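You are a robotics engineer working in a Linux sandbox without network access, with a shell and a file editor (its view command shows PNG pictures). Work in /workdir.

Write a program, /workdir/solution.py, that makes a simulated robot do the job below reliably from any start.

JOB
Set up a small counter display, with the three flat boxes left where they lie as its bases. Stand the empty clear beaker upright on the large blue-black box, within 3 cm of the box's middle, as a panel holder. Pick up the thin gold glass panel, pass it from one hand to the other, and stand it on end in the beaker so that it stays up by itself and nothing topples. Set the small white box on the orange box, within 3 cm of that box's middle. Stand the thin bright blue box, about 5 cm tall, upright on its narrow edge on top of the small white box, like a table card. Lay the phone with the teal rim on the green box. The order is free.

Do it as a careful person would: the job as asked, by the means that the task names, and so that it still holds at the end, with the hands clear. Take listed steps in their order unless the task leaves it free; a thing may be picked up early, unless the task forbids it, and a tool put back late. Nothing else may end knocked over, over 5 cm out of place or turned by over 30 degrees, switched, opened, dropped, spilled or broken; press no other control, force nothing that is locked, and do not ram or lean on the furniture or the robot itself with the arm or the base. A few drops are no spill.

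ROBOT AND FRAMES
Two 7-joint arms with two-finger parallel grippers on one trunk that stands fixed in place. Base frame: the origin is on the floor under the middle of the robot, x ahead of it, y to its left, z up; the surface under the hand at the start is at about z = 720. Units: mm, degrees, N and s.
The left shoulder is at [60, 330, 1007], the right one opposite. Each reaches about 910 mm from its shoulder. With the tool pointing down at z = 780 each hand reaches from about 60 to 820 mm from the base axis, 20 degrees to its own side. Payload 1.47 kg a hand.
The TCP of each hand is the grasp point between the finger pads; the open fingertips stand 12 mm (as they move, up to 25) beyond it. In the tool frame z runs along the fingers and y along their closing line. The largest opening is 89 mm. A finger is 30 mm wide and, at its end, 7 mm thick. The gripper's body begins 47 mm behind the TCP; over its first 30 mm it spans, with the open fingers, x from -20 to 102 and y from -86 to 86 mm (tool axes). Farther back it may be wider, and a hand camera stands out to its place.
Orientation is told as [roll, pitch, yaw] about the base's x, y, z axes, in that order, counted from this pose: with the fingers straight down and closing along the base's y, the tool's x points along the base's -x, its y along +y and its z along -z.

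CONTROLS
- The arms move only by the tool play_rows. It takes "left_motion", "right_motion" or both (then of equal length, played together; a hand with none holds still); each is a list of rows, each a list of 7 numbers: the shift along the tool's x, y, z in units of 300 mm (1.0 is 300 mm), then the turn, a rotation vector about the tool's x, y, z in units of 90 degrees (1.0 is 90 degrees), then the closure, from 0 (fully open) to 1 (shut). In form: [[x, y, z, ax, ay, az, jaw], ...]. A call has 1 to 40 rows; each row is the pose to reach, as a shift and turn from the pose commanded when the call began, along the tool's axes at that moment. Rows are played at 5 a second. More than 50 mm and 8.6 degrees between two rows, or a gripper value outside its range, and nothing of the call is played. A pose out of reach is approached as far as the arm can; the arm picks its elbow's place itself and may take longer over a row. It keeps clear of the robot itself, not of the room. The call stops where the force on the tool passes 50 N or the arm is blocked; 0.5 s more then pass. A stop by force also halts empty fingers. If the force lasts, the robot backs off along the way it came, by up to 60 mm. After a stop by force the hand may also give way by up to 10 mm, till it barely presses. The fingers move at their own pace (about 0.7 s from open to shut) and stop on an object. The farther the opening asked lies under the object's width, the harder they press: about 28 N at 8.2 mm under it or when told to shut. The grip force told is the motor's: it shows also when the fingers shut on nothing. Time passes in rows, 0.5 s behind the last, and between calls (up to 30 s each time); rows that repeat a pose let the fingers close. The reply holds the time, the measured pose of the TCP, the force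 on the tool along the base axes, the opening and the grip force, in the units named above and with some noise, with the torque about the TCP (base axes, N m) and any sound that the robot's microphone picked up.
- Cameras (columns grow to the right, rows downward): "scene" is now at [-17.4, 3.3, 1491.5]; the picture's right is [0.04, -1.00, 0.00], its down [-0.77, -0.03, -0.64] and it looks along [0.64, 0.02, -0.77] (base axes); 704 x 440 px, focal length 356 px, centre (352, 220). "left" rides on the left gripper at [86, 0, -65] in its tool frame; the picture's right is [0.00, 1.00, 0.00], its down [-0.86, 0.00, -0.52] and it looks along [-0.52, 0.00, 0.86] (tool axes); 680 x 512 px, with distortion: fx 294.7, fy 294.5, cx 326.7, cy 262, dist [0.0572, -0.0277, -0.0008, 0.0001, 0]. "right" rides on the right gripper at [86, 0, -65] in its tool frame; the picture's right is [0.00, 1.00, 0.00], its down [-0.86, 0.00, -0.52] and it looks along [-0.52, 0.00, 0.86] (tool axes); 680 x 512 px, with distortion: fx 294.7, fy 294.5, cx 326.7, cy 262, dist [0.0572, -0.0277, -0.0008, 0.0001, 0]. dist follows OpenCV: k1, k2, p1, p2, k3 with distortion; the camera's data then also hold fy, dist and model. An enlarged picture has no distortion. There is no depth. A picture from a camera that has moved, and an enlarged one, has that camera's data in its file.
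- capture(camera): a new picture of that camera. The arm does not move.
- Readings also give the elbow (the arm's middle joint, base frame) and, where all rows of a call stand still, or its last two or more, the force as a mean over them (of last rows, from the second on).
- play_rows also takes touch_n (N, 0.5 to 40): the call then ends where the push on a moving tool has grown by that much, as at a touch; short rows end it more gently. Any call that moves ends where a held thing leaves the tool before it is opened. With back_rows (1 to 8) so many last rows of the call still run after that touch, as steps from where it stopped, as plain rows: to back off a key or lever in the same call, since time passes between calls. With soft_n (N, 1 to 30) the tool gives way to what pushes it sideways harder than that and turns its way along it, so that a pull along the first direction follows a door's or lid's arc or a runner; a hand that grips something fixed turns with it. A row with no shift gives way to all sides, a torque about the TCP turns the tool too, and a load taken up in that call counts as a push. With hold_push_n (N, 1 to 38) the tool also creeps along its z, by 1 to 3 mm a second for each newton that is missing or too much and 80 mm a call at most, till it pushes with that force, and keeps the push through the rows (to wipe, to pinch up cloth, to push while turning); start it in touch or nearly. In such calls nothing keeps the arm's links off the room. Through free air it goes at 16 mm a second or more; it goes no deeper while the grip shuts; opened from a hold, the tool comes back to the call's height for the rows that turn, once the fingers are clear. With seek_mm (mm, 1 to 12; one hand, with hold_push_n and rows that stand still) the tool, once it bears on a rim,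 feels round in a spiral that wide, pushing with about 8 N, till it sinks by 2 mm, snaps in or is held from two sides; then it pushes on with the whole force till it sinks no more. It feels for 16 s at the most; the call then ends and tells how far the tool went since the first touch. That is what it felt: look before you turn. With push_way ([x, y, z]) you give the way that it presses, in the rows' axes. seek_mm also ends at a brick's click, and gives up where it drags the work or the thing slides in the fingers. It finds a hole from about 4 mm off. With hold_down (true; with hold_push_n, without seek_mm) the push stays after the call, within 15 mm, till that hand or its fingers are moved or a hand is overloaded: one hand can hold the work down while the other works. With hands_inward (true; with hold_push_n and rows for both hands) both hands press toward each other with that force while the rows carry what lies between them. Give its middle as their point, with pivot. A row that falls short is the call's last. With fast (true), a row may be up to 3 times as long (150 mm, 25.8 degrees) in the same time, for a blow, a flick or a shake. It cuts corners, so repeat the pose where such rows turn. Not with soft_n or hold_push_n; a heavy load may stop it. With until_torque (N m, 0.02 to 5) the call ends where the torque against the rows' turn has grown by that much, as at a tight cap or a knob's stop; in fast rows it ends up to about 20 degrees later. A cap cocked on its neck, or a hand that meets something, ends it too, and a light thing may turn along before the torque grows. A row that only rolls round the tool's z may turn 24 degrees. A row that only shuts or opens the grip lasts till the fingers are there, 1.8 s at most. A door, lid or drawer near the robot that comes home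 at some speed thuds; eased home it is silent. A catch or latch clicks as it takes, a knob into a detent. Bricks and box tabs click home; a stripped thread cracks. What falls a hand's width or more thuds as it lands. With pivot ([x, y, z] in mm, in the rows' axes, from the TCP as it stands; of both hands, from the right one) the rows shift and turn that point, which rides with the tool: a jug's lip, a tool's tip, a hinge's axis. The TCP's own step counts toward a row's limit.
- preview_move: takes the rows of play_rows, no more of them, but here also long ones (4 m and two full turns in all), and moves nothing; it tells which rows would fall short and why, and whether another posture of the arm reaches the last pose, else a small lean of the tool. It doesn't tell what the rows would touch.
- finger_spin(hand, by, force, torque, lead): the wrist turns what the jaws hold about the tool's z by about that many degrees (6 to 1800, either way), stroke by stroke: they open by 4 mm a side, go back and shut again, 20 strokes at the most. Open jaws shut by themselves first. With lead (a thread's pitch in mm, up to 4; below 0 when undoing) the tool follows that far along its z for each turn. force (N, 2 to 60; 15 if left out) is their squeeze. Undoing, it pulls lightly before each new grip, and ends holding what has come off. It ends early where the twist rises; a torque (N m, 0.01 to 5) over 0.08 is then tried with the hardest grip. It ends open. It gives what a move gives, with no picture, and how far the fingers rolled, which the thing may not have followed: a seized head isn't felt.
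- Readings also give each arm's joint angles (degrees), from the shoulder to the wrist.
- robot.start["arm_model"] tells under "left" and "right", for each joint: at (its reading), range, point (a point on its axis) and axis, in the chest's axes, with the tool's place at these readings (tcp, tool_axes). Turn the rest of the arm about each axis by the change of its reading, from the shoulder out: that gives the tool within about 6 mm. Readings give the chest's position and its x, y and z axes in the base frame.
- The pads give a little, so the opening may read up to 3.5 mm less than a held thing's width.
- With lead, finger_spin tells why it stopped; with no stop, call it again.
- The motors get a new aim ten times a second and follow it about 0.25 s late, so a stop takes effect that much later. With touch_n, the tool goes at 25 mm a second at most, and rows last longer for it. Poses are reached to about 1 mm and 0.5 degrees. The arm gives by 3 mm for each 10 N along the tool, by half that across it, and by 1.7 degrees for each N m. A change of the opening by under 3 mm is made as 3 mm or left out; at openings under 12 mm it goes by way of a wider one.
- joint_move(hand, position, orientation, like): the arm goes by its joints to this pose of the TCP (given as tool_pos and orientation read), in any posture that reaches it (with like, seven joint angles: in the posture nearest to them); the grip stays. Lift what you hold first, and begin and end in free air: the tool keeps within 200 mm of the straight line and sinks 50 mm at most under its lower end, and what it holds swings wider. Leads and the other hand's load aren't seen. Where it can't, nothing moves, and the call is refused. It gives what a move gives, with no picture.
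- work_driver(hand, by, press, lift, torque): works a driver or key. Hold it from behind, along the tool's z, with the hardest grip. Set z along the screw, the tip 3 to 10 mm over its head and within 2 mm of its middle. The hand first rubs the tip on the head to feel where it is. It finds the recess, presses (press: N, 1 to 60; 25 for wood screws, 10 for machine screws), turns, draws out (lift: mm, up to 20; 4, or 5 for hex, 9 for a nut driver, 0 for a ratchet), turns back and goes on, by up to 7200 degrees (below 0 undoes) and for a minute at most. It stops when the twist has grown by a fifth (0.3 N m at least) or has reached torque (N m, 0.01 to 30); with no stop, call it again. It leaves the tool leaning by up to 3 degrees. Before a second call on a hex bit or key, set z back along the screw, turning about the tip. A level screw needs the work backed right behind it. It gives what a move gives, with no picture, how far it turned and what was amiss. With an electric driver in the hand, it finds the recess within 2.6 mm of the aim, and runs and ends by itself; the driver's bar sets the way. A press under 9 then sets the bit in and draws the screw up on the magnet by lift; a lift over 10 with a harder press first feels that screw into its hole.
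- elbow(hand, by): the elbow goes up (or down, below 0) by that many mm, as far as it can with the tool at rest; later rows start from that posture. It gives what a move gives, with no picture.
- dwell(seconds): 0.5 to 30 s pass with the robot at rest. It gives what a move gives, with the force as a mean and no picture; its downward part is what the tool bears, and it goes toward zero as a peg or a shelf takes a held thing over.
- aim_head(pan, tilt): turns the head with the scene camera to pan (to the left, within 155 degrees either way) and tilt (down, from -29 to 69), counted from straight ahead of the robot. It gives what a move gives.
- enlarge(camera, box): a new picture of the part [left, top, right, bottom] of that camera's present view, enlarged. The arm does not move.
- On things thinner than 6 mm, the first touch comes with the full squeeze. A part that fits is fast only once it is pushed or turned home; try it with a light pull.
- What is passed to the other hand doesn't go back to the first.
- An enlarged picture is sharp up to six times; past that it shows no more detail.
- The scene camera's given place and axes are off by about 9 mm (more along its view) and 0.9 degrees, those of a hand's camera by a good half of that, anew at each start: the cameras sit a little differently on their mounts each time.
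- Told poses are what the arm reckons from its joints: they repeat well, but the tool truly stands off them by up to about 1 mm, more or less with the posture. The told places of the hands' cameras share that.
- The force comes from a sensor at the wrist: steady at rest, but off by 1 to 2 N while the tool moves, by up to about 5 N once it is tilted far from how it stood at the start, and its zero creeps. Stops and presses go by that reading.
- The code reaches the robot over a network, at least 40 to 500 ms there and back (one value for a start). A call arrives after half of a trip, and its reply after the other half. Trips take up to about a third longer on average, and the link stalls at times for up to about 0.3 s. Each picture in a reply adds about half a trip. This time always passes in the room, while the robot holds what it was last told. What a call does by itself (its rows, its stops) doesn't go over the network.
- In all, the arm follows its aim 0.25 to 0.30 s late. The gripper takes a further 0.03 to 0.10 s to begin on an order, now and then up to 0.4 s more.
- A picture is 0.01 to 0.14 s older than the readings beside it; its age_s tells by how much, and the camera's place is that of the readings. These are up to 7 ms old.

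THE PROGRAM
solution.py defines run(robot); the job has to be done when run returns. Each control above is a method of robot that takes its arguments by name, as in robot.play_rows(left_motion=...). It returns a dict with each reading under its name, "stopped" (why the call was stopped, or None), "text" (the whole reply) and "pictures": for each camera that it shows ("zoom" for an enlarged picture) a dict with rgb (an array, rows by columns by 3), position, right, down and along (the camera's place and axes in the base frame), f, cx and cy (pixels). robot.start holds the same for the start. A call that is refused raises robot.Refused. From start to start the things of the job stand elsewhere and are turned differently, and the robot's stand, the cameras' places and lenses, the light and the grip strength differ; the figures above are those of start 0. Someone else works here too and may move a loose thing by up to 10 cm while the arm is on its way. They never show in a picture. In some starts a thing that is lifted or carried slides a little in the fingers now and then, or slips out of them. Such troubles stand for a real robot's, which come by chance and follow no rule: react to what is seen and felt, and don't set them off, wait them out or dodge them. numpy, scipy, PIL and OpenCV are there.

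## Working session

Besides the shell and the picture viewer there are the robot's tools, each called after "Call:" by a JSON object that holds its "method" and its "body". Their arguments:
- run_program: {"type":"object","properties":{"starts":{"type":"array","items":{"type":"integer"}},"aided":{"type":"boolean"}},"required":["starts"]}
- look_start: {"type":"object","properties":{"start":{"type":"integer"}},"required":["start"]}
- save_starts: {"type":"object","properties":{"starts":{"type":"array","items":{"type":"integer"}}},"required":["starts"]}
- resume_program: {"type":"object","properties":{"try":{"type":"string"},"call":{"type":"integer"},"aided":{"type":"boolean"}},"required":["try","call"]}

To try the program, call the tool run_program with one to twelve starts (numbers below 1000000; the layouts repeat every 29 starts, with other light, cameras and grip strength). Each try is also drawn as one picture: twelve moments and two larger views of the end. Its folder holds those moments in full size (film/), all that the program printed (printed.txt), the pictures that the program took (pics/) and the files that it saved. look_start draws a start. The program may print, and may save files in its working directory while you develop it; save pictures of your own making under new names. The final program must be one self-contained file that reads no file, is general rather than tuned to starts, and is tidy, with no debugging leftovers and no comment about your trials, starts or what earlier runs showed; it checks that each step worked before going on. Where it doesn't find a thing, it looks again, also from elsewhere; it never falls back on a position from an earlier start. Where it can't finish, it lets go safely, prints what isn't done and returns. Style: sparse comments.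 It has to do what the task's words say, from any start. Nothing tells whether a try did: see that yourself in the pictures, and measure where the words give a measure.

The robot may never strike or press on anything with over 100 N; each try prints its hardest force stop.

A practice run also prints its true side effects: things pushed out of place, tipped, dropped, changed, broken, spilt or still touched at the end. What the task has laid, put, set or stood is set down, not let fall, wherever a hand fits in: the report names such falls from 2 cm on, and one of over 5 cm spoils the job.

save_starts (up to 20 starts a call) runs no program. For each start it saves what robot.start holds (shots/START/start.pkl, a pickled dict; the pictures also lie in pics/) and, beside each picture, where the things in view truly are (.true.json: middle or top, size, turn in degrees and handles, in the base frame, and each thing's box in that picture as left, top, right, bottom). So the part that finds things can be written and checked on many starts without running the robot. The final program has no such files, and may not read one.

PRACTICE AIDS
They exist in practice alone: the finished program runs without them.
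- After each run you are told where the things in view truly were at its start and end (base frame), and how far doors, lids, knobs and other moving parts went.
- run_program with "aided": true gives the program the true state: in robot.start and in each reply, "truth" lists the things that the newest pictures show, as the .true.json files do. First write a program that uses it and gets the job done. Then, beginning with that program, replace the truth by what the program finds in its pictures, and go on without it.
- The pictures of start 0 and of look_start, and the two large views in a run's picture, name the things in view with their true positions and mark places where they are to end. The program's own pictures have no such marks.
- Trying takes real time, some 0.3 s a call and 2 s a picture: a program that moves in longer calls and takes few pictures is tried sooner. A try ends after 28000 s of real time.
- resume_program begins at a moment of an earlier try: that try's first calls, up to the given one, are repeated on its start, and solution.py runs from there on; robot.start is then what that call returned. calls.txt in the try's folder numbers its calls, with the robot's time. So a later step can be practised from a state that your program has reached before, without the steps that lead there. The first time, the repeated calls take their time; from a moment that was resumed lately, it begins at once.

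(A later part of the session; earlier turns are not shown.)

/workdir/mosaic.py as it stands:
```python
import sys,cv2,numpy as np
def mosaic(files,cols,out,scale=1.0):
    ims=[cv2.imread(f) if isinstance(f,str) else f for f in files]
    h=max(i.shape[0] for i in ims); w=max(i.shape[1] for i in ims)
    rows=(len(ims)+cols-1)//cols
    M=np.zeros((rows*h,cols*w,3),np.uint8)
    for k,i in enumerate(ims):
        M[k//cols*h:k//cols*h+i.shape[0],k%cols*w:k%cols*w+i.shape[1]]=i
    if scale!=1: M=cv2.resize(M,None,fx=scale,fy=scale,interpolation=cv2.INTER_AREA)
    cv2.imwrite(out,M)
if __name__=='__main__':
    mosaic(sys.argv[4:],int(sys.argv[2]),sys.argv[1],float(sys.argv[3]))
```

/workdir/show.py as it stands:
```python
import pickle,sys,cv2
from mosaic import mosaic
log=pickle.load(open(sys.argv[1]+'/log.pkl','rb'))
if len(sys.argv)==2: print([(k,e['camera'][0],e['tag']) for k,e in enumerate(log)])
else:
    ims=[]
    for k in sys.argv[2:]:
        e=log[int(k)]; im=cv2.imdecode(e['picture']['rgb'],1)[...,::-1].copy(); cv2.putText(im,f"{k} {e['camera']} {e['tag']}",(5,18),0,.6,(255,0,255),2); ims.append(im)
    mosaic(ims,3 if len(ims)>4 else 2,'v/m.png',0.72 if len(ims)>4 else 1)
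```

Call:
{"method": "run_program", "body": {"starts": [0,1,4,7,8,11,15,17,18,24,28,13], "aided": true}}

```text
start 0: the program ran to its end; ended at 300 s after 149 calls; force stops 0; side effects: none; picture: runs/014_start0/film.png
truly, at the start (base frame, mm): clear water beaker middle [490.0, -150.0, 778.0], turned 90.0 degrees; screen box middle [503.0, 10.0, 737.0], turned -29.0 degrees; gold glass back middle [730.0, -50.0, 816.0], turned 90.0 degrees; wipes box middle [650.0, 269.0, 733.0], turned -74.0 degrees; back cover box middle [433.0, 334.0, 732.0], turned 25.0 degrees; blue flux box middle [604.0, 388.0, 745.0], turned -52.0 degrees; teal phone middle [735.0, 63.0, 724.0], turned -99.0 degrees; battery box middle [514.0, -360.0, 731.0], turned 20.0 degrees
truly, at the end (base frame, mm): clear water beaker middle [503.0, 12.0, 813.0], turned -119.0 degrees; screen box middle [503.0, 10.0, 737.0], turned -29.0 degrees; gold glass back middle [503.0, 12.0, 857.0], turned -117.0 degrees; wipes box middle [431.0, 334.0, 758.0], turned -64.0 degrees; back cover box middle [433.0, 334.0, 732.0], turned 25.0 degrees; blue flux box middle [431.0, 335.0, 796.0], turned -64.0 degrees; teal phone middle [514.0, -362.0, 746.0], turned -160.0 degrees; battery box middle [514.0, -360.0, 731.0], turned 20.0 degrees; red phone middle [500.0, 600.0, 724.0], turned 90.0 degrees; charge key middle [666.0, -575.0, 742.0], slid to -0.0 (shut 0.0, open 2.0)
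truly, parts that move: charge key slides from 0 (shut) to 2 (open) mm: -0 at the start, -0 to -0 on the way, -0 at the end; new phone battery pull tab turns from -9 (shut) to 180 (open) degrees: -9 at the start, -9 to -9 on the way, -9 at the end; ports drawer slides from 0 (shut) to 105 (open) mm: 0 at the start, 0 to 0 on the way, 0 at the end; brackets drawer slides from 0 (shut) to 105 (open) mm: 0 at the start, 0 to 0 on the way, 0 at the end; new phone battery lead turns from -10 (shut) to 170 (open) degrees: -0.1 at the start, -0.1 to -0.1 on the way, -0.1 at the end; alcohol pump dish slides from 0 (shut) to 4 (open) mm: -0 at the start, -0 to -0 on the way, -0 at the end; flat phone battery lead turns from -10 (shut) to 170 (open) degrees: -0.1 at the start, -0.1 to -0.1 on the way, -0.1 at the end; scrap drawer slides from 0 (shut) to 105 (open) mm: 0 at the start, 0 to 0 on the way, 0 at the end

start 1: the program ran to its end; ended at 384 s after 164 calls; force stops 0; side effects: none; picture: runs/014_start1/film.png
truly, at the start (base frame, mm): clear water beaker middle [490.0, -100.0, 778.0], turned 90.0 degrees; screen box middle [427.0, 106.0, 737.0], turned -126.0 degrees; gold glass back middle [730.0, 0.0, 816.0], turned 90.0 degrees; wipes box middle [693.0, 253.0, 733.0], turned -42.0 degrees; back cover box middle [548.0, 354.0, 732.0], turned -168.0 degrees; blue flux box middle [752.0, 438.0, 745.0], turned -22.0 degrees; teal phone middle [701.0, 114.0, 724.0], turned -76.0 degrees; battery box middle [475.0, -327.0, 731.0], turned -143.0 degrees
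truly, at the end (base frame, mm): clear water beaker middle [427.0, 105.0, 813.0], turned -111.0 degrees; screen box middle [427.0, 106.0, 737.0], turned -126.0 degrees; gold glass back middle [427.0, 106.0, 857.0], turned 85.0 degrees; wipes box middle [548.0, 355.0, 758.0], turned 11.0 degrees; back cover box middle [548.0, 354.0, 732.0], turned -168.0 degrees; blue flux box middle [549.0, 356.0, 796.0], turned 11.0 degrees; teal phone middle [476.0, -330.0, 746.0], turned -154.0 degrees; battery box middle [475.0, -327.0, 731.0], turned -143.0 degrees; red phone middle [500.0, 650.0, 724.0], turned 90.0 degrees; charge key middle [666.0, -525.0, 742.0], slid to -0.0 (shut 0.0, open 2.0)
truly, parts that move: charge key slides from 0 (shut) to 2 (open) mm: -0 at the start, -0 to -0 on the way, -0 at the end; new phone battery pull tab turns from -9 (shut) to 180 (open) degrees: -9 at the start, -9 to -9 on the way, -9 at the end; ports drawer slides from 0 (shut) to 105 (open) mm: 0 at the start, 0 to 0 on the way, 0 at the end; new phone battery lead turns from -10 (shut) to 170 (open) degrees: -0.1 at the start, -0.1 to -0.1 on the way, -0.1 at the end; alcohol pump dish slides from 0 (shut) to 4 (open) mm: -0 at the start, -0 to -0 on the way, -0 at the end; flat phone battery lead turns from -10 (shut) to 170 (open) degrees: -0.1 at the start, -0.1 to -0.1 on the way, -0.1 at the end; brackets drawer slides from 0 (shut) to 105 (open) mm: 0 at the start, 0 to 0 on the way, 0 at the end; scrap drawer slides from 0 (shut) to 105 (open) mm: 0 at the start, 0 to 0 on the way, 0 at the end

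start 4: the program ran to its end; ended at 302 s after 152 calls; force stops 0; side effects: none; picture: runs/014_start4/film.png
truly, at the start (base frame, mm): clear water beaker middle [490.0, -150.0, 778.0], turned 90.0 degrees; screen box middle [495.0, 16.0, 737.0], turned 153.0 degrees; gold glass back middle [730.0, -50.0, 816.0], turned 90.0 degrees; wipes box middle [748.0, 209.0, 733.0], turned 161.0 degrees; back cover box middle [526.0, 301.0, 732.0], turned -28.0 degrees; blue flux box middle [753.0, 341.0, 745.0], turned -108.0 degrees; teal phone middle [704.0, 78.0, 724.0], turned 112.0 degrees; battery box middle [518.0, -399.0, 731.0], turned -113.0 degrees
truly, at the end (base frame, mm): clear water beaker middle [493.0, 19.0, 813.0], turned -117.0 degrees; screen box middle [495.0, 16.0, 737.0], turned 153.0 degrees; gold glass back middle [492.0, 18.0, 857.0], turned -169.0 degrees; wipes box middle [527.0, 302.0, 758.0], turned 62.0 degrees; back cover box middle [526.0, 301.0, 732.0], turned -28.0 degrees; blue flux box middle [524.0, 296.0, 796.0], turned 152.0 degrees; teal phone middle [518.0, -397.0, 746.0], turned 67.0 degrees; battery box middle [518.0, -399.0, 731.0], turned -113.0 degrees; red phone middle [500.0, 600.0, 724.0], turned 90.0 degrees; charge key middle [666.0, -575.0, 742.0], slid to -0.0 (shut 0.0, open 2.0)
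truly, parts that move: charge key slides from 0 (shut) to 2 (open) mm: -0 at the start, -0 to -0 on the way, -0 at the end; new phone battery pull tab turns from -9 (shut) to 180 (open) degrees: -9 at the start, -9 to -9 on the way, -9 at the end; ports drawer slides from 0 (shut) to 105 (open) mm: 0 at the start, 0 to 0 on the way, 0 at the end; brackets drawer slides from 0 (shut) to 105 (open) mm: 0 at the start, 0 to 0 on the way, 0 at the end; new phone battery lead turns from -10 (shut) to 170 (open) degrees: -0.1 at the start, -0.1 to -0.1 on the way, -0.1 at the end; alcohol pump dish slides from 0 (shut) to 4 (open) mm: -0 at the start, -0 to -0 on the way, -0 at the end; flat phone battery lead turns from -10 (shut) to 170 (open) degrees: -0.1 at the start, -0.1 to -0.1 on the way, -0.1 at the end; scrap drawer slides from 0 (shut) to 105 (open) mm: 0 at the start, 0 to 0 on the way, 0 at the end

start 7: the program ran to its end; ended at 295 s after 133 calls; force stops 0; side effects: none; picture: runs/014_start7/film.png
truly, at the start (base frame, mm): clear water beaker middle [540.0, -150.0, 778.0], turned 90.0 degrees; screen box middle [573.0, 64.0, 737.0], turned -34.0 degrees; gold glass back middle [780.0, -50.0, 816.0], turned 90.0 degrees; wipes box middle [724.0, 221.0, 733.0], turned -80.0 degrees; back cover box middle [557.0, 361.0, 732.0], turned -174.0 degrees; blue flux box middle [670.0, 397.0, 745.0], turned -27.0 degrees; teal phone middle [809.0, 98.0, 724.0], turned 18.0 degrees; battery box middle [519.0, -333.0, 731.0], turned -171.0 degrees
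truly, at the end (base frame, mm): clear water beaker middle [572.0, 67.0, 813.0], turned -80.0 degrees; screen box middle [573.0, 64.0, 737.0], turned -34.0 degrees; gold glass back middle [774.0, -132.0, 721.0], turned 160.0 degrees; wipes box middle [556.0, 362.0, 758.0], turned -174.0 degrees; back cover box middle [557.0, 361.0, 732.0], turned -174.0 degrees; blue flux box middle [557.0, 363.0, 796.0], turned -175.0 degrees; teal phone middle [516.0, -336.0, 746.0], turned -6.0 degrees; battery box middle [519.0, -333.0, 731.0], turned -171.0 degrees; red phone middle [550.0, 600.0, 724.0], turned 90.0 degrees
truly, parts that move: new phone battery pull tab turns from -9 (shut) to 180 (open) degrees: -9 at the start, -9 to -9 on the way, -9 at the end; ports drawer slides from 0 (shut) to 105 (open) mm: 0 at the start, 0 to 0 on the way, 0 at the end; charge key slides from 0 (shut) to 2 (open) mm: -0 at the start, -0 to -0 on the way, -0 at the end; alcohol pump dish slides from 0 (shut) to 4 (open) mm: -0 at the start, -0 to -0 on the way, -0 at the end; flat phone battery lead turns from -10 (shut) to 170 (open) degrees: -0.1 at the start, -0.1 to -0.1 on the way, -0.1 at the end; swivel cap turns from 0 (shut) to 360 (open) degrees: 0 at the start, 0 to 0 on the way, 0 at the end; brackets drawer slides from 0 (shut) to 105 (open) mm: 0 at the start, 0 to 0 on the way, 0 at the end; scrap drawer slides from 0 (shut) to 105 (open) mm: 0 at the start, 0 to 0 on the way, 0 at the end

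start 8: the program ran to its end; ended at 304 s after 133 calls; force stops 0; side effects: none; picture: runs/014_start8/film.png
truly, at the start (base frame, mm): clear water beaker middle [540.0, -150.0, 778.0], turned 90.0 degrees; screen box middle [485.0, 97.0, 737.0], turned 49.0 degrees; gold glass back middle [780.0, -50.0, 816.0], turned 90.0 degrees; wipes box middle [713.0, 284.0, 733.0], turned -119.0 degrees; back cover box middle [468.0, 308.0, 732.0], turned 138.0 degrees; blue flux box middle [640.0, 346.0, 745.0], turned 1.0 degrees; teal phone middle [742.0, 93.0, 724.0], turned -14.0 degrees; battery box middle [557.0, -302.0, 731.0], turned -99.0 degrees
truly, at the end (base frame, mm): clear water beaker middle [485.0, 96.0, 813.0], turned 140.0 degrees; screen box middle [485.0, 97.0, 737.0], turned 49.0 degrees; gold glass back middle [485.0, 96.0, 857.0], turned 58.0 degrees; wipes box middle [468.0, 307.0, 758.0], turned 138.0 degrees; back cover box middle [468.0, 308.0, 732.0], turned 138.0 degrees; blue flux box middle [470.0, 307.0, 796.0], turned -132.0 degrees; teal phone middle [559.0, -305.0, 746.0], turned 58.0 degrees; battery box middle [557.0, -302.0, 731.0], turned -99.0 degrees; red phone middle [550.0, 600.0, 724.0], turned 90.0 degrees
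truly, parts that move: new phone battery pull tab turns from -9 (shut) to 180 (open) degrees: -9 at the start, -9 to -9 on the way, -9 at the end; ports drawer slides from 0 (shut) to 105 (open) mm: 0 at the start, 0 to 0 on the way, 0 at the end; charge key slides from 0 (shut) to 2 (open) mm: -0 at the start, -0 to -0 on the way, -0 at the end; alcohol pump dish slides from 0 (shut) to 4 (open) mm: -0 at the start, -0 to -0 on the way, -0 at the end; brackets drawer slides from 0 (shut) to 105 (open) mm: 0 at the start, 0 to 0 on the way, 0 at the end; scrap drawer slides from 0 (shut) to 105 (open) mm: 0 at the start, 0 to 0 on the way, 0 at the end; cameras drawer slides from 0 (shut) to 105 (open) mm: 0 at the start, 0 to 0 on the way, 0 at the end; heat dial turns from 0 (shut) to 270 (open) degrees: 0 at the start, 0 to 0 on the way, 0 at the end

start 11: the program ran to its end; ended at 290 s after 142 calls; force stops 0; side effects: none; picture: runs/014_start11/film.png
truly, at the start (base frame, mm): clear water beaker middle [490.0, -100.0, 778.0], turned 90.0 degrees; screen box middle [453.0, 83.0, 737.0], turned -49.0 degrees; gold glass back middle [730.0, 0.0, 816.0], turned 90.0 degrees; wipes box middle [529.0, 236.0, 733.0], turned -126.0 degrees; back cover box middle [500.0, 350.0, 732.0], turned 90.0 degrees; blue flux box middle [663.0, 374.0, 745.0], turned -59.0 degrees; teal phone middle [706.0, 189.0, 724.0], turned -95.0 degrees; battery box middle [447.0, -282.0, 731.0], turned 47.0 degrees
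truly, at the end (base frame, mm): clear water beaker middle [452.0, 83.0, 813.0], turned -145.0 degrees; screen box middle [453.0, 83.0, 737.0], turned -49.0 degrees; gold glass back middle [452.0, 83.0, 857.0], turned 158.0 degrees; wipes box middle [500.0, 351.0, 758.0], turned -180.0 degrees; back cover box middle [500.0, 350.0, 732.0], turned 90.0 degrees; blue flux box middle [500.0, 351.0, 796.0], turned -90.0 degrees; teal phone middle [445.0, -282.0, 746.0], turned -133.0 degrees; battery box middle [447.0, -282.0, 731.0], turned 47.0 degrees; red phone middle [500.0, 650.0, 724.0], turned 90.0 degrees; charge key middle [666.0, -525.0, 742.0], slid to -0.0 (shut 0.0, open 2.0)
truly, parts that move: charge key slides from 0 (shut) to 2 (open) mm: -0 at the start, -0 to -0 on the way, -0 at the end; new phone battery pull tab turns from -9 (shut) to 180 (open) degrees: -9 at the start, -9 to -9 on the way, -9 at the end; ports drawer slides from 0 (shut) to 105 (open) mm: 0 at the start, 0 to 0 on the way, 0 at the end; new phone battery lead turns from -10 (shut) to 170 (open) degrees: -0.1 at the start, -0.1 to -0.1 on the way, -0.1 at the end; alcohol pump dish slides from 0 (shut) to 4 (open) mm: -0 at the start, -0 to -0 on the way, -0 at the end; flat phone battery lead turns from -10 (shut) to 170 (open) degrees: -0.1 at the start, -0.1 to -0.1 on the way, -0.1 at the end; swivel cap turns from 0 (shut) to 360 (open) degrees: 0 at the start, 0 to 0 on the way, 0 at the end; brackets drawer slides from 0 (shut) to 105 (open) mm: 0 at the start, 0 to 0 on the way, 0 at the end

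start 15: the program ran to its end; ended at 294 s after 139 calls; force stops 0; side effects: none; picture: runs/014_start15/film.png
truly, at the start (base frame, mm): clear water beaker middle [540.0, -150.0, 778.0], turned 90.0 degrees; screen box middle [513.0, 34.0, 737.0], turned 161.0 degrees; gold glass back middle [780.0, -50.0, 816.0], turned 90.0 degrees; wipes box middle [741.0, 194.0, 733.0], turned 122.0 degrees; back cover box middle [557.0, 329.0, 732.0], turned 119.0 degrees; blue flux box middle [773.0, 411.0, 745.0], turned -177.0 degrees; teal phone middle [559.0, 193.0, 724.0], turned -88.0 degrees; battery box middle [458.0, -294.0, 731.0], turned 82.0 degrees
truly, at the end (base frame, mm): clear water beaker middle [513.0, 36.0, 813.0], turned -90.0 degrees; screen box middle [513.0, 34.0, 737.0], turned 161.0 degrees; gold glass back middle [513.0, 37.0, 857.0], turned 143.0 degrees; wipes box middle [557.0, 330.0, 758.0], turned -61.0 degrees; back cover box middle [557.0, 329.0, 732.0], turned 119.0 degrees; blue flux box middle [557.0, 332.0, 796.0], turned -151.0 degrees; teal phone middle [454.0, -294.0, 746.0], turned 81.0 degrees; battery box middle [458.0, -294.0, 731.0], turned 82.0 degrees; red phone middle [550.0, 600.0, 724.0], turned 90.0 degrees
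truly, parts that move: new phone battery pull tab turns from -9 (shut) to 180 (open) degrees: -9 at the start, -9 to -9 on the way, -9 at the end; ports drawer slides from 0 (shut) to 105 (open) mm: 0 at the start, 0 to 0 on the way, 0 at the end; charge key slides from 0 (shut) to 2 (open) mm: -0 at the start, -0 to -0 on the way, -0 at the end; alcohol pump dish slides from 0 (shut) to 4 (open) mm: -0 at the start, -0 to -0 on the way, -0 at the end; old phone battery pull tab turns from -9 (shut) to 180 (open) degrees: -9 at the start, -9 to -9 on the way, -9 at the end; brackets drawer slides from 0 (shut) to 105 (open) mm: 0 at the start, 0 to 0 on the way, 0 at the end; new phone battery lead turns from -10 (shut) to 170 (open) degrees: -0.1 at the start, -0.1 to -0.1 on the way, -0.1 at the end; scrap drawer slides from 0 (shut) to 105 (open) mm: 0 at the start, 0 to 0 on the way, 0 at the end

start 17: the program ran to its end; ended at 310 s after 146 calls; force stops 0; side effects: none; picture: runs/014_start17/film.png
truly, at the start (base frame, mm): clear water beaker middle [540.0, -150.0, 778.0], turned 90.0 degrees; screen box middle [509.0, 7.0, 737.0], turned 62.0 degrees; gold glass back middle [780.0, -50.0, 816.0], turned 90.0 degrees; wipes box middle [632.0, 193.0, 733.0], turned -123.0 degrees; back cover box middle [479.0, 232.0, 732.0], turned 60.0 degrees; blue flux box middle [582.0, 388.0, 745.0], turned -139.0 degrees; teal phone middle [734.0, 252.0, 724.0], turned -17.0 degrees; battery box middle [528.0, -256.0, 731.0], turned 84.0 degrees; cotton bud pot middle [780.0, -50.0, 767.0], turned 90.0 degrees; black circuit board middle [750.0, -165.0, 721.0], turned 82.0 degrees
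truly, at the end (base frame, mm): clear water beaker middle [510.0, 6.0, 813.0], turned 153.0 degrees; screen box middle [509.0, 7.0, 737.0], turned 62.0 degrees; gold glass back middle [510.0, 6.0, 857.0], turned 169.0 degrees; wipes box middle [479.0, 232.0, 758.0], turned -121.0 degrees; back cover box middle [479.0, 232.0, 732.0], turned 60.0 degrees; blue flux box middle [480.0, 233.0, 796.0], turned -121.0 degrees; teal phone middle [527.0, -256.0, 746.0], turned -96.0 degrees; battery box middle [528.0, -256.0, 731.0], turned 84.0 degrees; red phone middle [550.0, 600.0, 724.0], turned 90.0 degrees
truly, parts that move: new phone battery pull tab turns from -9 (shut) to 180 (open) degrees: -9 at the start, -9 to -9 on the way, -9 at the end; ports drawer slides from 0 (shut) to 105 (open) mm: 0 at the start, 0 to 0 on the way, 0 at the end; charge key slides from 0 (shut) to 2 (open) mm: -0 at the start, -0 to -0 on the way, -0 at the end; alcohol pump dish slides from 0 (shut) to 4 (open) mm: -0 at the start, -0 to -0 on the way, -0 at the end; brackets drawer slides from 0 (shut) to 105 (open) mm: 0 at the start, 0 to 0 on the way, 0 at the end; scrap drawer slides from 0 (shut) to 105 (open) mm: 0 at the start, 0 to 0 on the way, 0 at the end; new phone battery lead turns from -10 (shut) to 170 (open) degrees: -0.1 at the start, -0.1 to -0.1 on the way, -0.1 at the end; swivel cap turns from 0 (shut) to 360 (open) degrees: 0 at the start, 0 to 0 on the way, 0 at the end

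start 18: the program ran to its end; ended at 365 s after 151 calls; force stops 0; side effects: none; picture: runs/014_start18/film.png
truly, at the start (base frame, mm): clear water beaker middle [490.0, -200.0, 778.0], turned 90.0 degrees; screen box middle [421.0, -15.0, 737.0], turned -81.0 degrees; gold glass back middle [730.0, -100.0, 816.0], turned 90.0 degrees; wipes box middle [643.0, 148.0, 733.0], turned 107.0 degrees; back cover box middle [458.0, 194.0, 732.0], turned -54.0 degrees; blue flux box middle [592.0, 355.0, 745.0], turned -44.0 degrees; teal phone middle [723.0, 288.0, 724.0], turned -152.0 degrees; battery box middle [477.0, -378.0, 731.0], turned 98.0 degrees
truly, at the end (base frame, mm): clear water beaker middle [419.0, -14.0, 813.0], turned -171.0 degrees; screen box middle [421.0, -15.0, 737.0], turned -81.0 degrees; gold glass back middle [419.0, -14.0, 857.0], turned -102.0 degrees; wipes box middle [458.0, 196.0, 758.0], turned 126.0 degrees; back cover box middle [458.0, 194.0, 732.0], turned -54.0 degrees; blue flux box middle [460.0, 195.0, 796.0], turned -55.0 degrees; teal phone middle [473.0, -382.0, 746.0], turned 98.0 degrees; battery box middle [477.0, -378.0, 731.0], turned 98.0 degrees; red phone middle [500.0, 550.0, 724.0], turned 90.0 degrees
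truly, parts that move: new phone battery pull tab turns from -9 (shut) to 180 (open) degrees: -9 at the start, -9 to -9 on the way, -9 at the end; ports drawer slides from 0 (shut) to 105 (open) mm: 0 at the start, 0 to 0 on the way, 0 at the end; brackets drawer slides from 0 (shut) to 105 (open) mm: 0 at the start, 0 to 0 on the way, 0 at the end; scrap drawer slides from 0 (shut) to 105 (open) mm: 0 at the start, 0 to 0 on the way, 0 at the end; new phone battery lead turns from -10 (shut) to 170 (open) degrees: -0.1 at the start, -0.1 to -0.1 on the way, -0.1 at the end; alcohol pump dish slides from 0 (shut) to 4 (open) mm: -0 at the start, -0 to -0 on the way, -0 at the end; cameras drawer slides from 0 (shut) to 105 (open) mm: 0 at the start, 0 to 0 on the way, 0 at the end; trays drawer slides from 0 (shut) to 105 (open) mm: 0 at the start, 0 to 0 on the way, 0 at the end

start 24: the program ran to its end; ended at 495 s after 257 calls; force stops 0; side effects: glued back is still touched; picture: runs/014_start24/film.png
truly, at the start (base frame, mm): clear water beaker middle [490.0, -150.0, 778.0], turned 90.0 degrees; screen box middle [421.0, 67.0, 737.0], turned -38.0 degrees; gold glass back middle [730.0, -50.0, 816.0], turned 90.0 degrees; wipes box middle [602.0, 182.0, 733.0], turned -30.0 degrees; back cover box middle [413.0, 310.0, 732.0], turned 26.0 degrees; blue flux box middle [686.0, 332.0, 745.0], turned -73.0 degrees; teal phone middle [782.0, 185.0, 724.0], turned -19.0 degrees; battery box middle [439.0, -332.0, 731.0], turned -86.0 degrees
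truly, at the end (base frame, mm): clear water beaker middle [437.0, 85.0, 812.0], turned -80.0 degrees; screen box middle [421.0, 67.0, 737.0], turned -38.0 degrees; gold glass back middle [512.0, -120.0, 792.0], turned 90.0 degrees; wipes box middle [414.0, 311.0, 758.0], turned -64.0 degrees; back cover box middle [413.0, 310.0, 732.0], turned 26.0 degrees; blue flux box middle [415.0, 311.0, 796.0], turned -64.0 degrees; teal phone middle [782.0, 185.0, 724.0], turned -19.0 degrees; battery box middle [439.0, -332.0, 731.0], turned -86.0 degrees; black circuit board middle [700.0, -165.0, 721.0], turned 82.0 degrees; cotton bud pot middle [730.0, -50.0, 768.0], turned 90.0 degrees; gold phone middle [705.0, -300.0, 723.0], turned -180.0 degrees; red phone middle [500.0, 600.0, 724.0], turned 90.0 degrees; alcohol pump dish middle [850.0, -315.0, 805.0], slid to -0.0 (shut 0.0, open 4.0); alcohol dispenser middle [850.0, -315.0, 759.0], turned -90.0 degrees; black port tester middle [898.0, -155.0, 736.0], turned 136.0 degrees; flat phone battery middle [780.0, -407.0, 722.0], turned 90.0 degrees
truly, parts that move: charge key slides from 0 (shut) to 2 (open) mm: -0 at the start, -0 to -0 on the way, -0 at the end; new phone battery pull tab turns from -9 (shut) to 180 (open) degrees: -9 at the start, -9 to -9 on the way, -9 at the end; ports drawer slides from 0 (shut) to 105 (open) mm: 0 at the start, 0 to 0 on the way, 0 at the end; brackets drawer slides from 0 (shut) to 105 (open) mm: 0 at the start, 0 to 0 on the way, 0 at the end; new phone battery lead turns from -10 (shut) to 170 (open) degrees: -0.1 at the start, -0.1 to -0.1 on the way, -0.1 at the end; alcohol pump dish slides from 0 (shut) to 4 (open) mm: -0 at the start, -0 to -0 on the way, -0 at the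 end; flat phone battery lead turns from -10 (shut) to 170 (open) degrees: -0.1 at the start, -0.1 to -0.1 on the way, -0.1 at the end; scrap drawer slides from 0 (shut) to 105 (open) mm: 0 at the start, 0 to 0 on the way, 0 at the end

start 28: the program ran to its end; ended at 326 s after 142 calls; force stops 0; side effects: none; picture: runs/014_start28/film.png
truly, at the start (base frame, mm): clear water beaker middle [490.0, -200.0, 778.0], turned 90.0 degrees; screen box middle [479.0, -58.0, 737.0], turned 97.0 degrees; gold glass back middle [730.0, -100.0, 816.0], turned 90.0 degrees; wipes box middle [650.0, 190.0, 733.0], turned 90.0 degrees; back cover box middle [513.0, 217.0, 732.0], turned -97.0 degrees; blue flux box middle [658.0, 345.0, 745.0], turned 108.0 degrees; teal phone middle [756.0, 67.0, 724.0], turned 148.0 degrees; battery box middle [492.0, -353.0, 731.0], turned 109.0 degrees
truly, at the end (base frame, mm): clear water beaker middle [479.0, -56.0, 813.0], turned -173.0 degrees; screen box middle [479.0, -58.0, 737.0], turned 97.0 degrees; gold glass back middle [477.0, -56.0, 857.0], turned 163.0 degrees; wipes box middle [513.0, 218.0, 758.0], turned 84.0 degrees; back cover box middle [513.0, 217.0, 732.0], turned -97.0 degrees; blue flux box middle [514.0, 218.0, 796.0], turned 83.0 degrees; teal phone middle [490.0, -352.0, 746.0], turned 78.0 degrees; battery box middle [492.0, -353.0, 731.0], turned 109.0 degrees; red phone middle [500.0, 550.0, 724.0], turned 90.0 degrees
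truly, parts that move: new phone battery pull tab turns from -9 (shut) to 180 (open) degrees: -9 at the start, -9 to -9 on the way, -9 at the end; ports drawer slides from 0 (shut) to 105 (open) mm: 0 at the start, 0 to 0 on the way, 0 at the end; brackets drawer slides from 0 (shut) to 105 (open) mm: 0 at the start, 0 to 0 on the way, 0 at the end; scrap drawer slides from 0 (shut) to 105 (open) mm: 0 at the start, 0 to 0 on the way, 0 at the end; new phone battery lead turns from -10 (shut) to 170 (open) degrees: -0.1 at the start, -0.1 to -0.1 on the way, -0.1 at the end; alcohol pump dish slides from 0 (shut) to 4 (open) mm: -0 at the start, -0 to -0 on the way, -0 at the end; cameras drawer slides from 0 (shut) to 105 (open) mm: 0 at the start, 0 to 0 on the way, 0 at the end; trays drawer slides from 0 (shut) to 105 (open) mm: 0 at the start, 0 to 0 on the way, 0 at the end

start 13: the program ran to its end; ended at 246 s after 131 calls; force stops 0; side effects: none; picture: runs/014_start13/film.png
truly, at the start (base frame, mm): clear water beaker middle [540.0, -100.0, 778.0], turned 90.0 degrees; screen box middle [593.0, 174.0, 737.0], turned 0.0 degrees; gold glass back middle [780.0, 0.0, 816.0], turned 90.0 degrees; wipes box middle [700.0, 290.0, 733.0], turned 90.0 degrees; back cover box middle [449.0, 326.0, 732.0], turned 172.0 degrees; blue flux box middle [613.0, 376.0, 745.0], turned 73.0 degrees; teal phone middle [735.0, 208.0, 724.0], turned 92.0 degrees; battery box middle [473.0, -225.0, 731.0], turned -160.0 degrees
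truly, at the end (base frame, mm): clear water beaker middle [595.0, 174.0, 813.0], turned 89.0 degrees; screen box middle [593.0, 174.0, 737.0], turned 0.0 degrees; gold glass back middle [594.0, 174.0, 857.0], turned -176.0 degrees; wipes box middle [448.0, 326.0, 758.0], turned 82.0 degrees; back cover box middle [449.0, 326.0, 732.0], turned 172.0 degrees; blue flux box middle [449.0, 327.0, 796.0], turned 82.0 degrees; teal phone middle [473.0, -227.0, 746.0], turned 20.0 degrees; battery box middle [473.0, -225.0, 731.0], turned -160.0 degrees; red phone middle [550.0, 650.0, 724.0], turned 90.0 degrees
truly, parts that move: new phone battery pull tab turns from -9 (shut) to 180 (open) degrees: -9 at the start, -9 to -9 on the way, -9 at the end; charge key slides from 0 (shut) to 2 (open) mm: -0 at the start, -0 to -0 on the way, -0 at the end; alcohol pump dish slides from 0 (shut) to 4 (open) mm: -0 at the start, -0 to -0 on the way, -0 at the end; flat phone battery lead turns from -10 (shut) to 170 (open) degrees: -0.1 at the start, -0.1 to -0.1 on the way, -0.1 at the end; swivel cap turns from 0 (shut) to 360 (open) degrees: 0 at the start, 0 to 0 on the way, 0 at the end; ports drawer slides from 0 (shut) to 105 (open) mm: 0 at the start, 0 to 0 on the way, 0 at the end; brackets drawer slides from 0 (shut) to 105 (open) mm: 0 at the start, 0 to 0 on the way, 0 at the end; scrap drawer slides from 0 (shut) to 105 (open) mm: 0 at the start, 0 to 0 on the way, 0 at the end
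```

```bash
cd /workdir; grep -n "Setback\|Not \|Traceback\|SOUND" runs/014*/dbg.txt | cut -c1-220; echo; sed -n '/plan panel/,$p' runs/014_start7/dbg.txt | grep -v "travel" | cut -c1-220
```

```text
runs/014_start11/dbg.txt:39:[70] Setback: the beaker is not where it was
runs/014_start17/dbg.txt:66:[135] Setback: the grip on the phone failed
runs/014_start24/dbg.txt:57:[103] Setback: the beaker did not stay where it was set
runs/014_start24/dbg.txt:123:[202] Setback: the other hand missed the panel
runs/014_start24/dbg.txt:145:[240] Setback: the other hand missed the panel
runs/014_start24/dbg.txt:166:[276] Setback: the other hand missed the panel
runs/014_start24/dbg.txt:187:[312] Setback: the other hand missed the panel
runs/014_start24/dbg.txt:208:[348] Setback: the other hand missed the panel
runs/014_start24/dbg.txt:230:[385] Setback: the other hand missed the panel
runs/014_start24/dbg.txt:255:[427] Setback: no way to pass the panel
runs/014_start24/dbg.txt:276:[460] Setback: no way to pass the panel
runs/014_start24/dbg.txt:297:[489] Setback: no way to pass the panel
runs/014_start24/dbg.txt:303:[495] Setback: the panel did not land where it should
runs/014_start24/dbg.txt:304:[495] Not done: the beaker is not in its place at the dark box.
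runs/014_start24/dbg.txt:305:[495] Not done: the phone is not in its place at the green box.
runs/014_start24/dbg.txt:306:[495] Not done: the panel is not in its place at the beaker.
runs/014_start28/dbg.txt:57:[118] Setback: the beaker did not stay where it was set
runs/014_start7/dbg.txt:118:[226] Setback: the panel is not where it was
runs/014_start7/dbg.txt:146:[294] Not done: the panel is not in its place at the beaker.

[214]  < plan panel cost 13.1 right cpu 2.8
[214]  > pick_up (call 96 pic 23) panel right own 5.3 lean 38
[220]     joint_move left 
[226]   < track False panel [780.3, -49.9, 815.8] yaw -0 tilt 0 ERR [6.3, 82.1, 94.8] share [0.0, 1.0, 0.46, 0.13] 
[226]     !! left [359.4, 499.1, 1049.9] [0.0, 0.3, -89.9] gap 88.8 grip 0.0 F [-0.4, 0.0, 0.0] span 394 J [-29, -26, 0, 129, 0, 78, 61] 
[226]     !! right [779.2, -93.2, 888.5] [-3.8, -38.1, 88.3] gap 88.8 grip 0.1 F [-1.1, -0.1, 0.3] span 632 J [1, 61, 17, 48, 25, 63, 92] 
[226] Setback: the panel is not where it was
[228]  < set_opening right 89 gap 88.8 grip 0.1 F [-1.0, -0.1, 0.3] 
[230]  > review (call 102 pic 24) 
[234]   < track False panel [780.3, -49.9, 815.8] yaw -0 tilt 0 ERR [6.3, 82.1, 94.8] share [0.31, 0.2, 0.47, 0.2] 
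[234]   < track True blue box [557.4, 364.8, 796.0] yaw 6 tilt 0 ERR [0.4, 1.8, 0.0] share [0.47, 0.2, 1.0, 1.0] 
[234]   < track True phone [515.7, -337.4, 746.0] yaw -8 tilt 0 ERR [-0.3, -1.4, 0.0] share [1.0, 0.61, 0.03, 0.56] 
[234]   < track True beaker [572.5, 67.4, 812.5] yaw -170 tilt 0 ERR [0.5, 0.4, -0.5] share [0.22, 0.14, 0.2, 0.8] 
[234]   > sweep (call 107 pic 28) 
[262]     elbow left 
[263]     joint_move left 
[291]     elbow right 
[292]     joint_move right 
[294]   < sweep ['panel'] 
[294]   < track False panel [780.3, -49.9, 815.8] yaw -0 tilt 0 ERR [6.3, 82.1, 94.8] share [0.21, 0.26, 0.18, 0.1] 
[294]   < seek True panel [774.1, -133.3, 721.0] yaw 70 tilt 0 ERR [0.1, -1.3, 0.0] cpu 1.6
[294]  < review [] cpu 4.5
[294]  < plan panel cost inf None 
[294] Not done: the panel is not in its place at the beaker.
[294] END 133 calls
```

```bash
cd /workdir; grep -n "truth panel\|truth cotton" runs/014_start7/dbg.txt; sed -n '105,117p' runs/014_start7/dbg.txt | cut -c1-200; python3 show.py runs/014_start7 8 10 23 25; cat runs/014_start7/printed.txt; echo; sed -n '36,125p' runs/014_start24/dbg.txt | grep -v "travel\|set_open" | cut -c1-220
```

```text
66:[143]       truth panel ([774.0, -132.0, 721.0], 160.0, 0) [720.0, 722.0]
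[210]   < lower above goal 6.3 
[210]   > let_go (call 93 pic 22) blue box [557.0, 363.7, 802.3] yaw 6 tilt 0 ERR [-1.0, 1.7, -27.7]
[212]    < set_opening left 35 gap 34.8 grip 0.1 F [-0.1, -0.1, 0.1] 
[214]       truth blue box ([557.0, 363.0, 796.0], -175.0, 0) [771.0, 821.0]
[214]   < track True blue box [556.3, 364.5, 796.0] yaw 5 tilt 0 ERR [-0.7, 1.5, 0.0] share [0.07, 0.01, 0.0, 1.0] 
[214]  < plan panel cost 13.1 right cpu 2.8
[214]  > pick_up (call 96 pic 23) panel right own 5.3 lean 38
[220]   < travel left [359.6, 498.7, 1050.0] [0.0, 0.1, -89.9] gap 88.8 grip 0.0 F [-0.2, -0.2, -0.1] span 394 J [22, -36, -38, 128, -22, 83, 82]  
[220]     joint_move left 
[226]   < travel right [779.2, -93.2, 888.5] [-3.8, -38.1, 88.3] gap 88.8 grip 0.1 F [-1.1, -0.1, 0.3] span 632 J [1, 61, 17, 48, 25, 63, 92]  
[226]   < track False panel [780.3, -49.9, 815.8] yaw -0 tilt 0 ERR [6.3, 82.1, 94.8] share [0.0, 1.0, 0.46, 0.13] 
[226]     !! left [359.4, 499.1, 1049.9] [0.0, 0.3, -89.9] gap 88.8 grip 0.0 F [-0.4, 0.0, 0.0] span 394 J [-29, -26, 0, 129, 0, 78, 61] 
[226]     !! right [779.2, -93.2, 888.5] [-3.8, -38.1, 88.3] gap 88.8 grip 0.1 F [-1.1, -0.1, 0.3] span 632 J [1, 61, 17, 48, 25, 63, 92] 

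[78]  > set_down (call 35 pic 12) beaker left
[84]       truth beaker ([421.0, 68.0, 852.0], -128.0, 0) [794.0, 910.0]
[84]   < track True dark box [422.0, 67.0, 737.5] yaw 142 tilt 0 ERR [1.0, 0.0, 0.5] share [0.74, 0.84, 0.1, 0.84] 
[87]    < feel False left [421.1, 67.3, 849.3] [0.0, -0.1, 142.1] gap 79.2 grip 20.8 F [0.2, 0.1, -0.7] span 382 J [29, 6, 7, 131, -1, 43, -1]  
[89]    < feel True left [420.5, 67.6, 845.6] [0.0, -0.2, 142.1] gap 78.7 grip 19.8 F [-0.1, -0.3, -1.1] span 381 J [29, 6, 7, 132, -1, 43, -1] stopped in row 8 (left hand): the force on the tool changed by as much 
[89]   < lower above goal 0.2 
[89]   > let_go (call 39 pic 13) beaker [420.4, 67.7, 812.7] yaw 142 tilt 0 ERR [-0.6, -0.3, -39.3]
[100]    < gauge widest 0.7 
[103]       truth beaker ([420.0, 68.0, 813.0], -128.0, 0) [755.0, 870.0]
[103]   < track False beaker [420.9, 67.2, 812.5] yaw 142 tilt 0 ERR [0.9, -0.8, -0.5] share [0.84, 0.41, 0.4, 0.38] 
[103]     !! left [420.6, 68.1, 915.6] [0.0, -0.1, 161.4] gap 88.8 grip 0.0 F [0.0, 0.0, -0.4] span 401 J [30, -1, 6, 127, 0, 54, 17] 
[103]     !! right [359.3, -500.8, 1049.5] [-0.4, -0.2, 90.2] gap 88.8 grip 0.0 F [-0.2, 0.5, 0.1] span 394 J [-30, -26, 0, 129, 0, 78, 60] 
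[103] Setback: the beaker did not stay where it was set
[106]  > review (call 53 pic 14) 
[110]   < track True panel [730.1, -49.2, 815.9] yaw -0 tilt 0 ERR [0.1, 0.8, -0.1] share [0.22, 0.37, 0.5, 1.0] 
[110]   < track True blue box [686.5, 333.5, 745.0] yaw 107 tilt 0 ERR [0.5, 1.5, -0.0] share [0.5, 1.0, 0.88, 0.88] 
[110]   < track True white box [600.3, 180.0, 733.0] yaw 149 tilt 0 ERR [-1.7, -2.0, 0.0] share [0.88, 0.8, 0.4, 0.84] 
[110]   < track True phone [783.4, 186.9, 724.0] yaw 161 tilt 0 ERR [1.4, 1.9, 0.0] share [0.4, 0.84, 1.0, 1.0] 
[110]   < track True beaker [420.4, 67.4, 812.5] yaw 142 tilt 0 ERR [0.4, -0.6, -0.5] share [1.0, 0.15, 0.3, 0.9] 
[110]   < track True orange box [412.8, 310.4, 732.5] yaw 26 tilt 0 ERR [-0.2, 0.4, 0.5] share [0.3, 0.9, 0.95, 0.95] 
[110]   < track True green box [440.0, -330.8, 731.0] yaw 94 tilt 0 ERR [1.0, 1.2, 0.0] share [0.95, 0.95, 0.11, 0.95] 
[110]  < review [] cpu 1.8
[110]  < plan phone cost 21.6 left 
[110]  < plan white box cost 0.4 left 
[110]  > pick_up (call 58 pic 18) white box left own 0.2 lean 10
[117]   < track True white box [602.0, 182.3, 733.0] yaw 149 tilt 0 ERR [-0.0, 0.3, 0.0] share [0.14, 0.0, 0.0, 1.0] 
[122]   < feel False left [602.7, 182.9, 749.5] [-0.2, -10.0, -120.3] gap 76.7 grip 0.0 F [-0.3, 0.1, 0.1] span 500 J [10, 37, 2, 102, 12, 44, 63]  
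[126]  > set_down (call 64 pic 19) white box left
[128]       truth white box ([413.0, 311.0, 798.0], -64.0, 0) [784.0, 811.0]
[128]   < track True orange box [414.4, 310.7, 732.5] yaw 26 tilt 0 ERR [1.4, 0.7, 0.5] share [0.99, 0.2, 0.67, 0.99] 
[131]    < feel False left [415.0, 311.1, 779.3] [-0.3, -9.6, -153.5] gap 41.2 grip 19.9 F [-0.5, 0.5, -0.3] span 319 J [0, 6, 1, 145, 7, 38, 22]  
[133]    < feel True left [415.0, 311.0, 774.3] [0.0, -9.7, -154.0] gap 41.2 grip 20.0 F [-0.6, 0.5, 0.2] span 318 J [0, 6, 1, 145, 7, 38, 21] stopped in row 8 (left hand): the force on the tool changed by as much 
[133]   < lower above goal -0.3 
[133]   > let_go (call 68 pic 20) white box [413.5, 310.3, 757.7] yaw 116 tilt 0 ERR [0.5, -0.7, -40.3]
[137]       truth white box ([414.0, 311.0, 758.0], -64.0, 0) [745.0, 771.0]
[137]   < track True white box [414.5, 311.0, 758.0] yaw 116 tilt 0 ERR [0.5, 0.0, 0.0] share [0.5, 0.32, 0.35, 0.87] 
[137]  < plan phone cost 21.6 left 
[137]  < plan blue box cost 0.2 left 
[137]  > pick_up (call 71 pic 21) blue box left own 0.2 lean 10
[140]   < track True blue box [686.2, 332.4, 745.0] yaw 107 tilt 0 ERR [0.2, 0.4, -0.0] share [0.0, 0.0, 0.0, 1.0] 
[145]   < feel False left [687.1, 332.7, 763.7] [0.0, -10.1, -162.8] gap 49.3 grip 0.1 F [-0.7, 0.3, 0.0] span 594 J [-1, 53, 0, 71, 3, 66, 15]  
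[148]  > set_down (call 77 pic 22) blue box left
[151]       truth blue box ([414.0, 310.0, 835.0], -64.0, 0) [810.0, 860.0]
[151]   < track True white box [414.2, 311.1, 758.0] yaw 116 tilt 0 ERR [0.2, 0.1, 0.0] share [0.26, 0.35, 0.32, 0.9] 
[154]    < feel False left [416.1, 311.4, 818.8] [0.1, -10.0, -154.2] gap 14.8 grip 17.8 F [-0.2, 0.5, -0.1] span 326 J [1, 0, 0, 143, 6, 46, 22]  
[156]    < feel True left [416.2, 311.7, 815.0] [0.1, -10.0, -154.2] gap 14.8 grip 18.9 F [-0.8, 0.1, 0.4] span 326 J [1, 0, 0, 143, 6, 46, 22] stopped in row 6 (left hand): the force on the tool changed by as much 
[156]   < lower above goal 0.9 
[156]   > let_go (call 81 pic 23) blue box [415.2, 311.2, 796.9] yaw 116 tilt 0 ERR [1.2, 1.2, -38.1]
[160]       truth blue box ([415.0, 311.0, 796.0], -64.0, 0) [771.0, 821.0]
[160]   < track True blue box [415.4, 311.6, 796.0] yaw 116 tilt 0 ERR [0.4, 0.6, 0.0] share [0.0, 0.0, 0.0, 1.0] 
[160]  < plan phone cost 21.6 left 
[160]  < plan panel cost 5.6 right cpu 4.6
[160]  > pick_up (call 84 pic 24) panel right own 0.8 lean 20
[172]   < track True panel [731.1, -47.3, 815.9] yaw 0 tilt 0 ERR [1.1, 2.7, -0.1] share [1.0, 0.35, 0.4, 1.0] 
[175]   < feel False right [730.5, -89.7, 819.0] [-0.1, -19.8, 90.1] gap 88.8 grip 0.1 F [-0.4, 0.7, -0.1] span 614 J [5, 57, 16, 61, 6, 59, 101]  
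[184]  > pass_panel (call 91 pic 25) panel right
[192]       truth panel ([538.0, 83.0, 861.0], 110.0, 13) [843.0, 879.0]
[192]   < refit panel [540.7, 75.2, 879.9] yaw 20 tilt 30 ERR [2.7, -7.8, 18.9] share [0.37] in hand [-39.6   0.   17.7] [160.   0. -90.] 
[197]   < feel False left [520.8, 129.8, 912.8] [-0.8, 60.0, 109.6] gap 88.5 grip 0.1 F [0.3, -0.2, 1.7] span 314 J [41, 4, -34, 138, 91, 52, -133]  
[202]     !! left [503.0, 178.0, 942.9] [-0.2, 59.9, 109.8] gap 88.8 grip 0.1 F [0.3, -0.2, 1.4] span 302 J [37, -5, -37, 141, 78, 53, -128] 
[202]     !! right [553.9, 38.8, 861.0] [-0.6, -50.0, 110.4] gap 70.8 grip 20.4 F [-0.4, 0.6, -0.7] span 513 J [-10, 43, 41, 97, 31, 50, 71] 
[202] Setback: the other hand missed the panel
[207]  > review (call 104 pic 28) 
```

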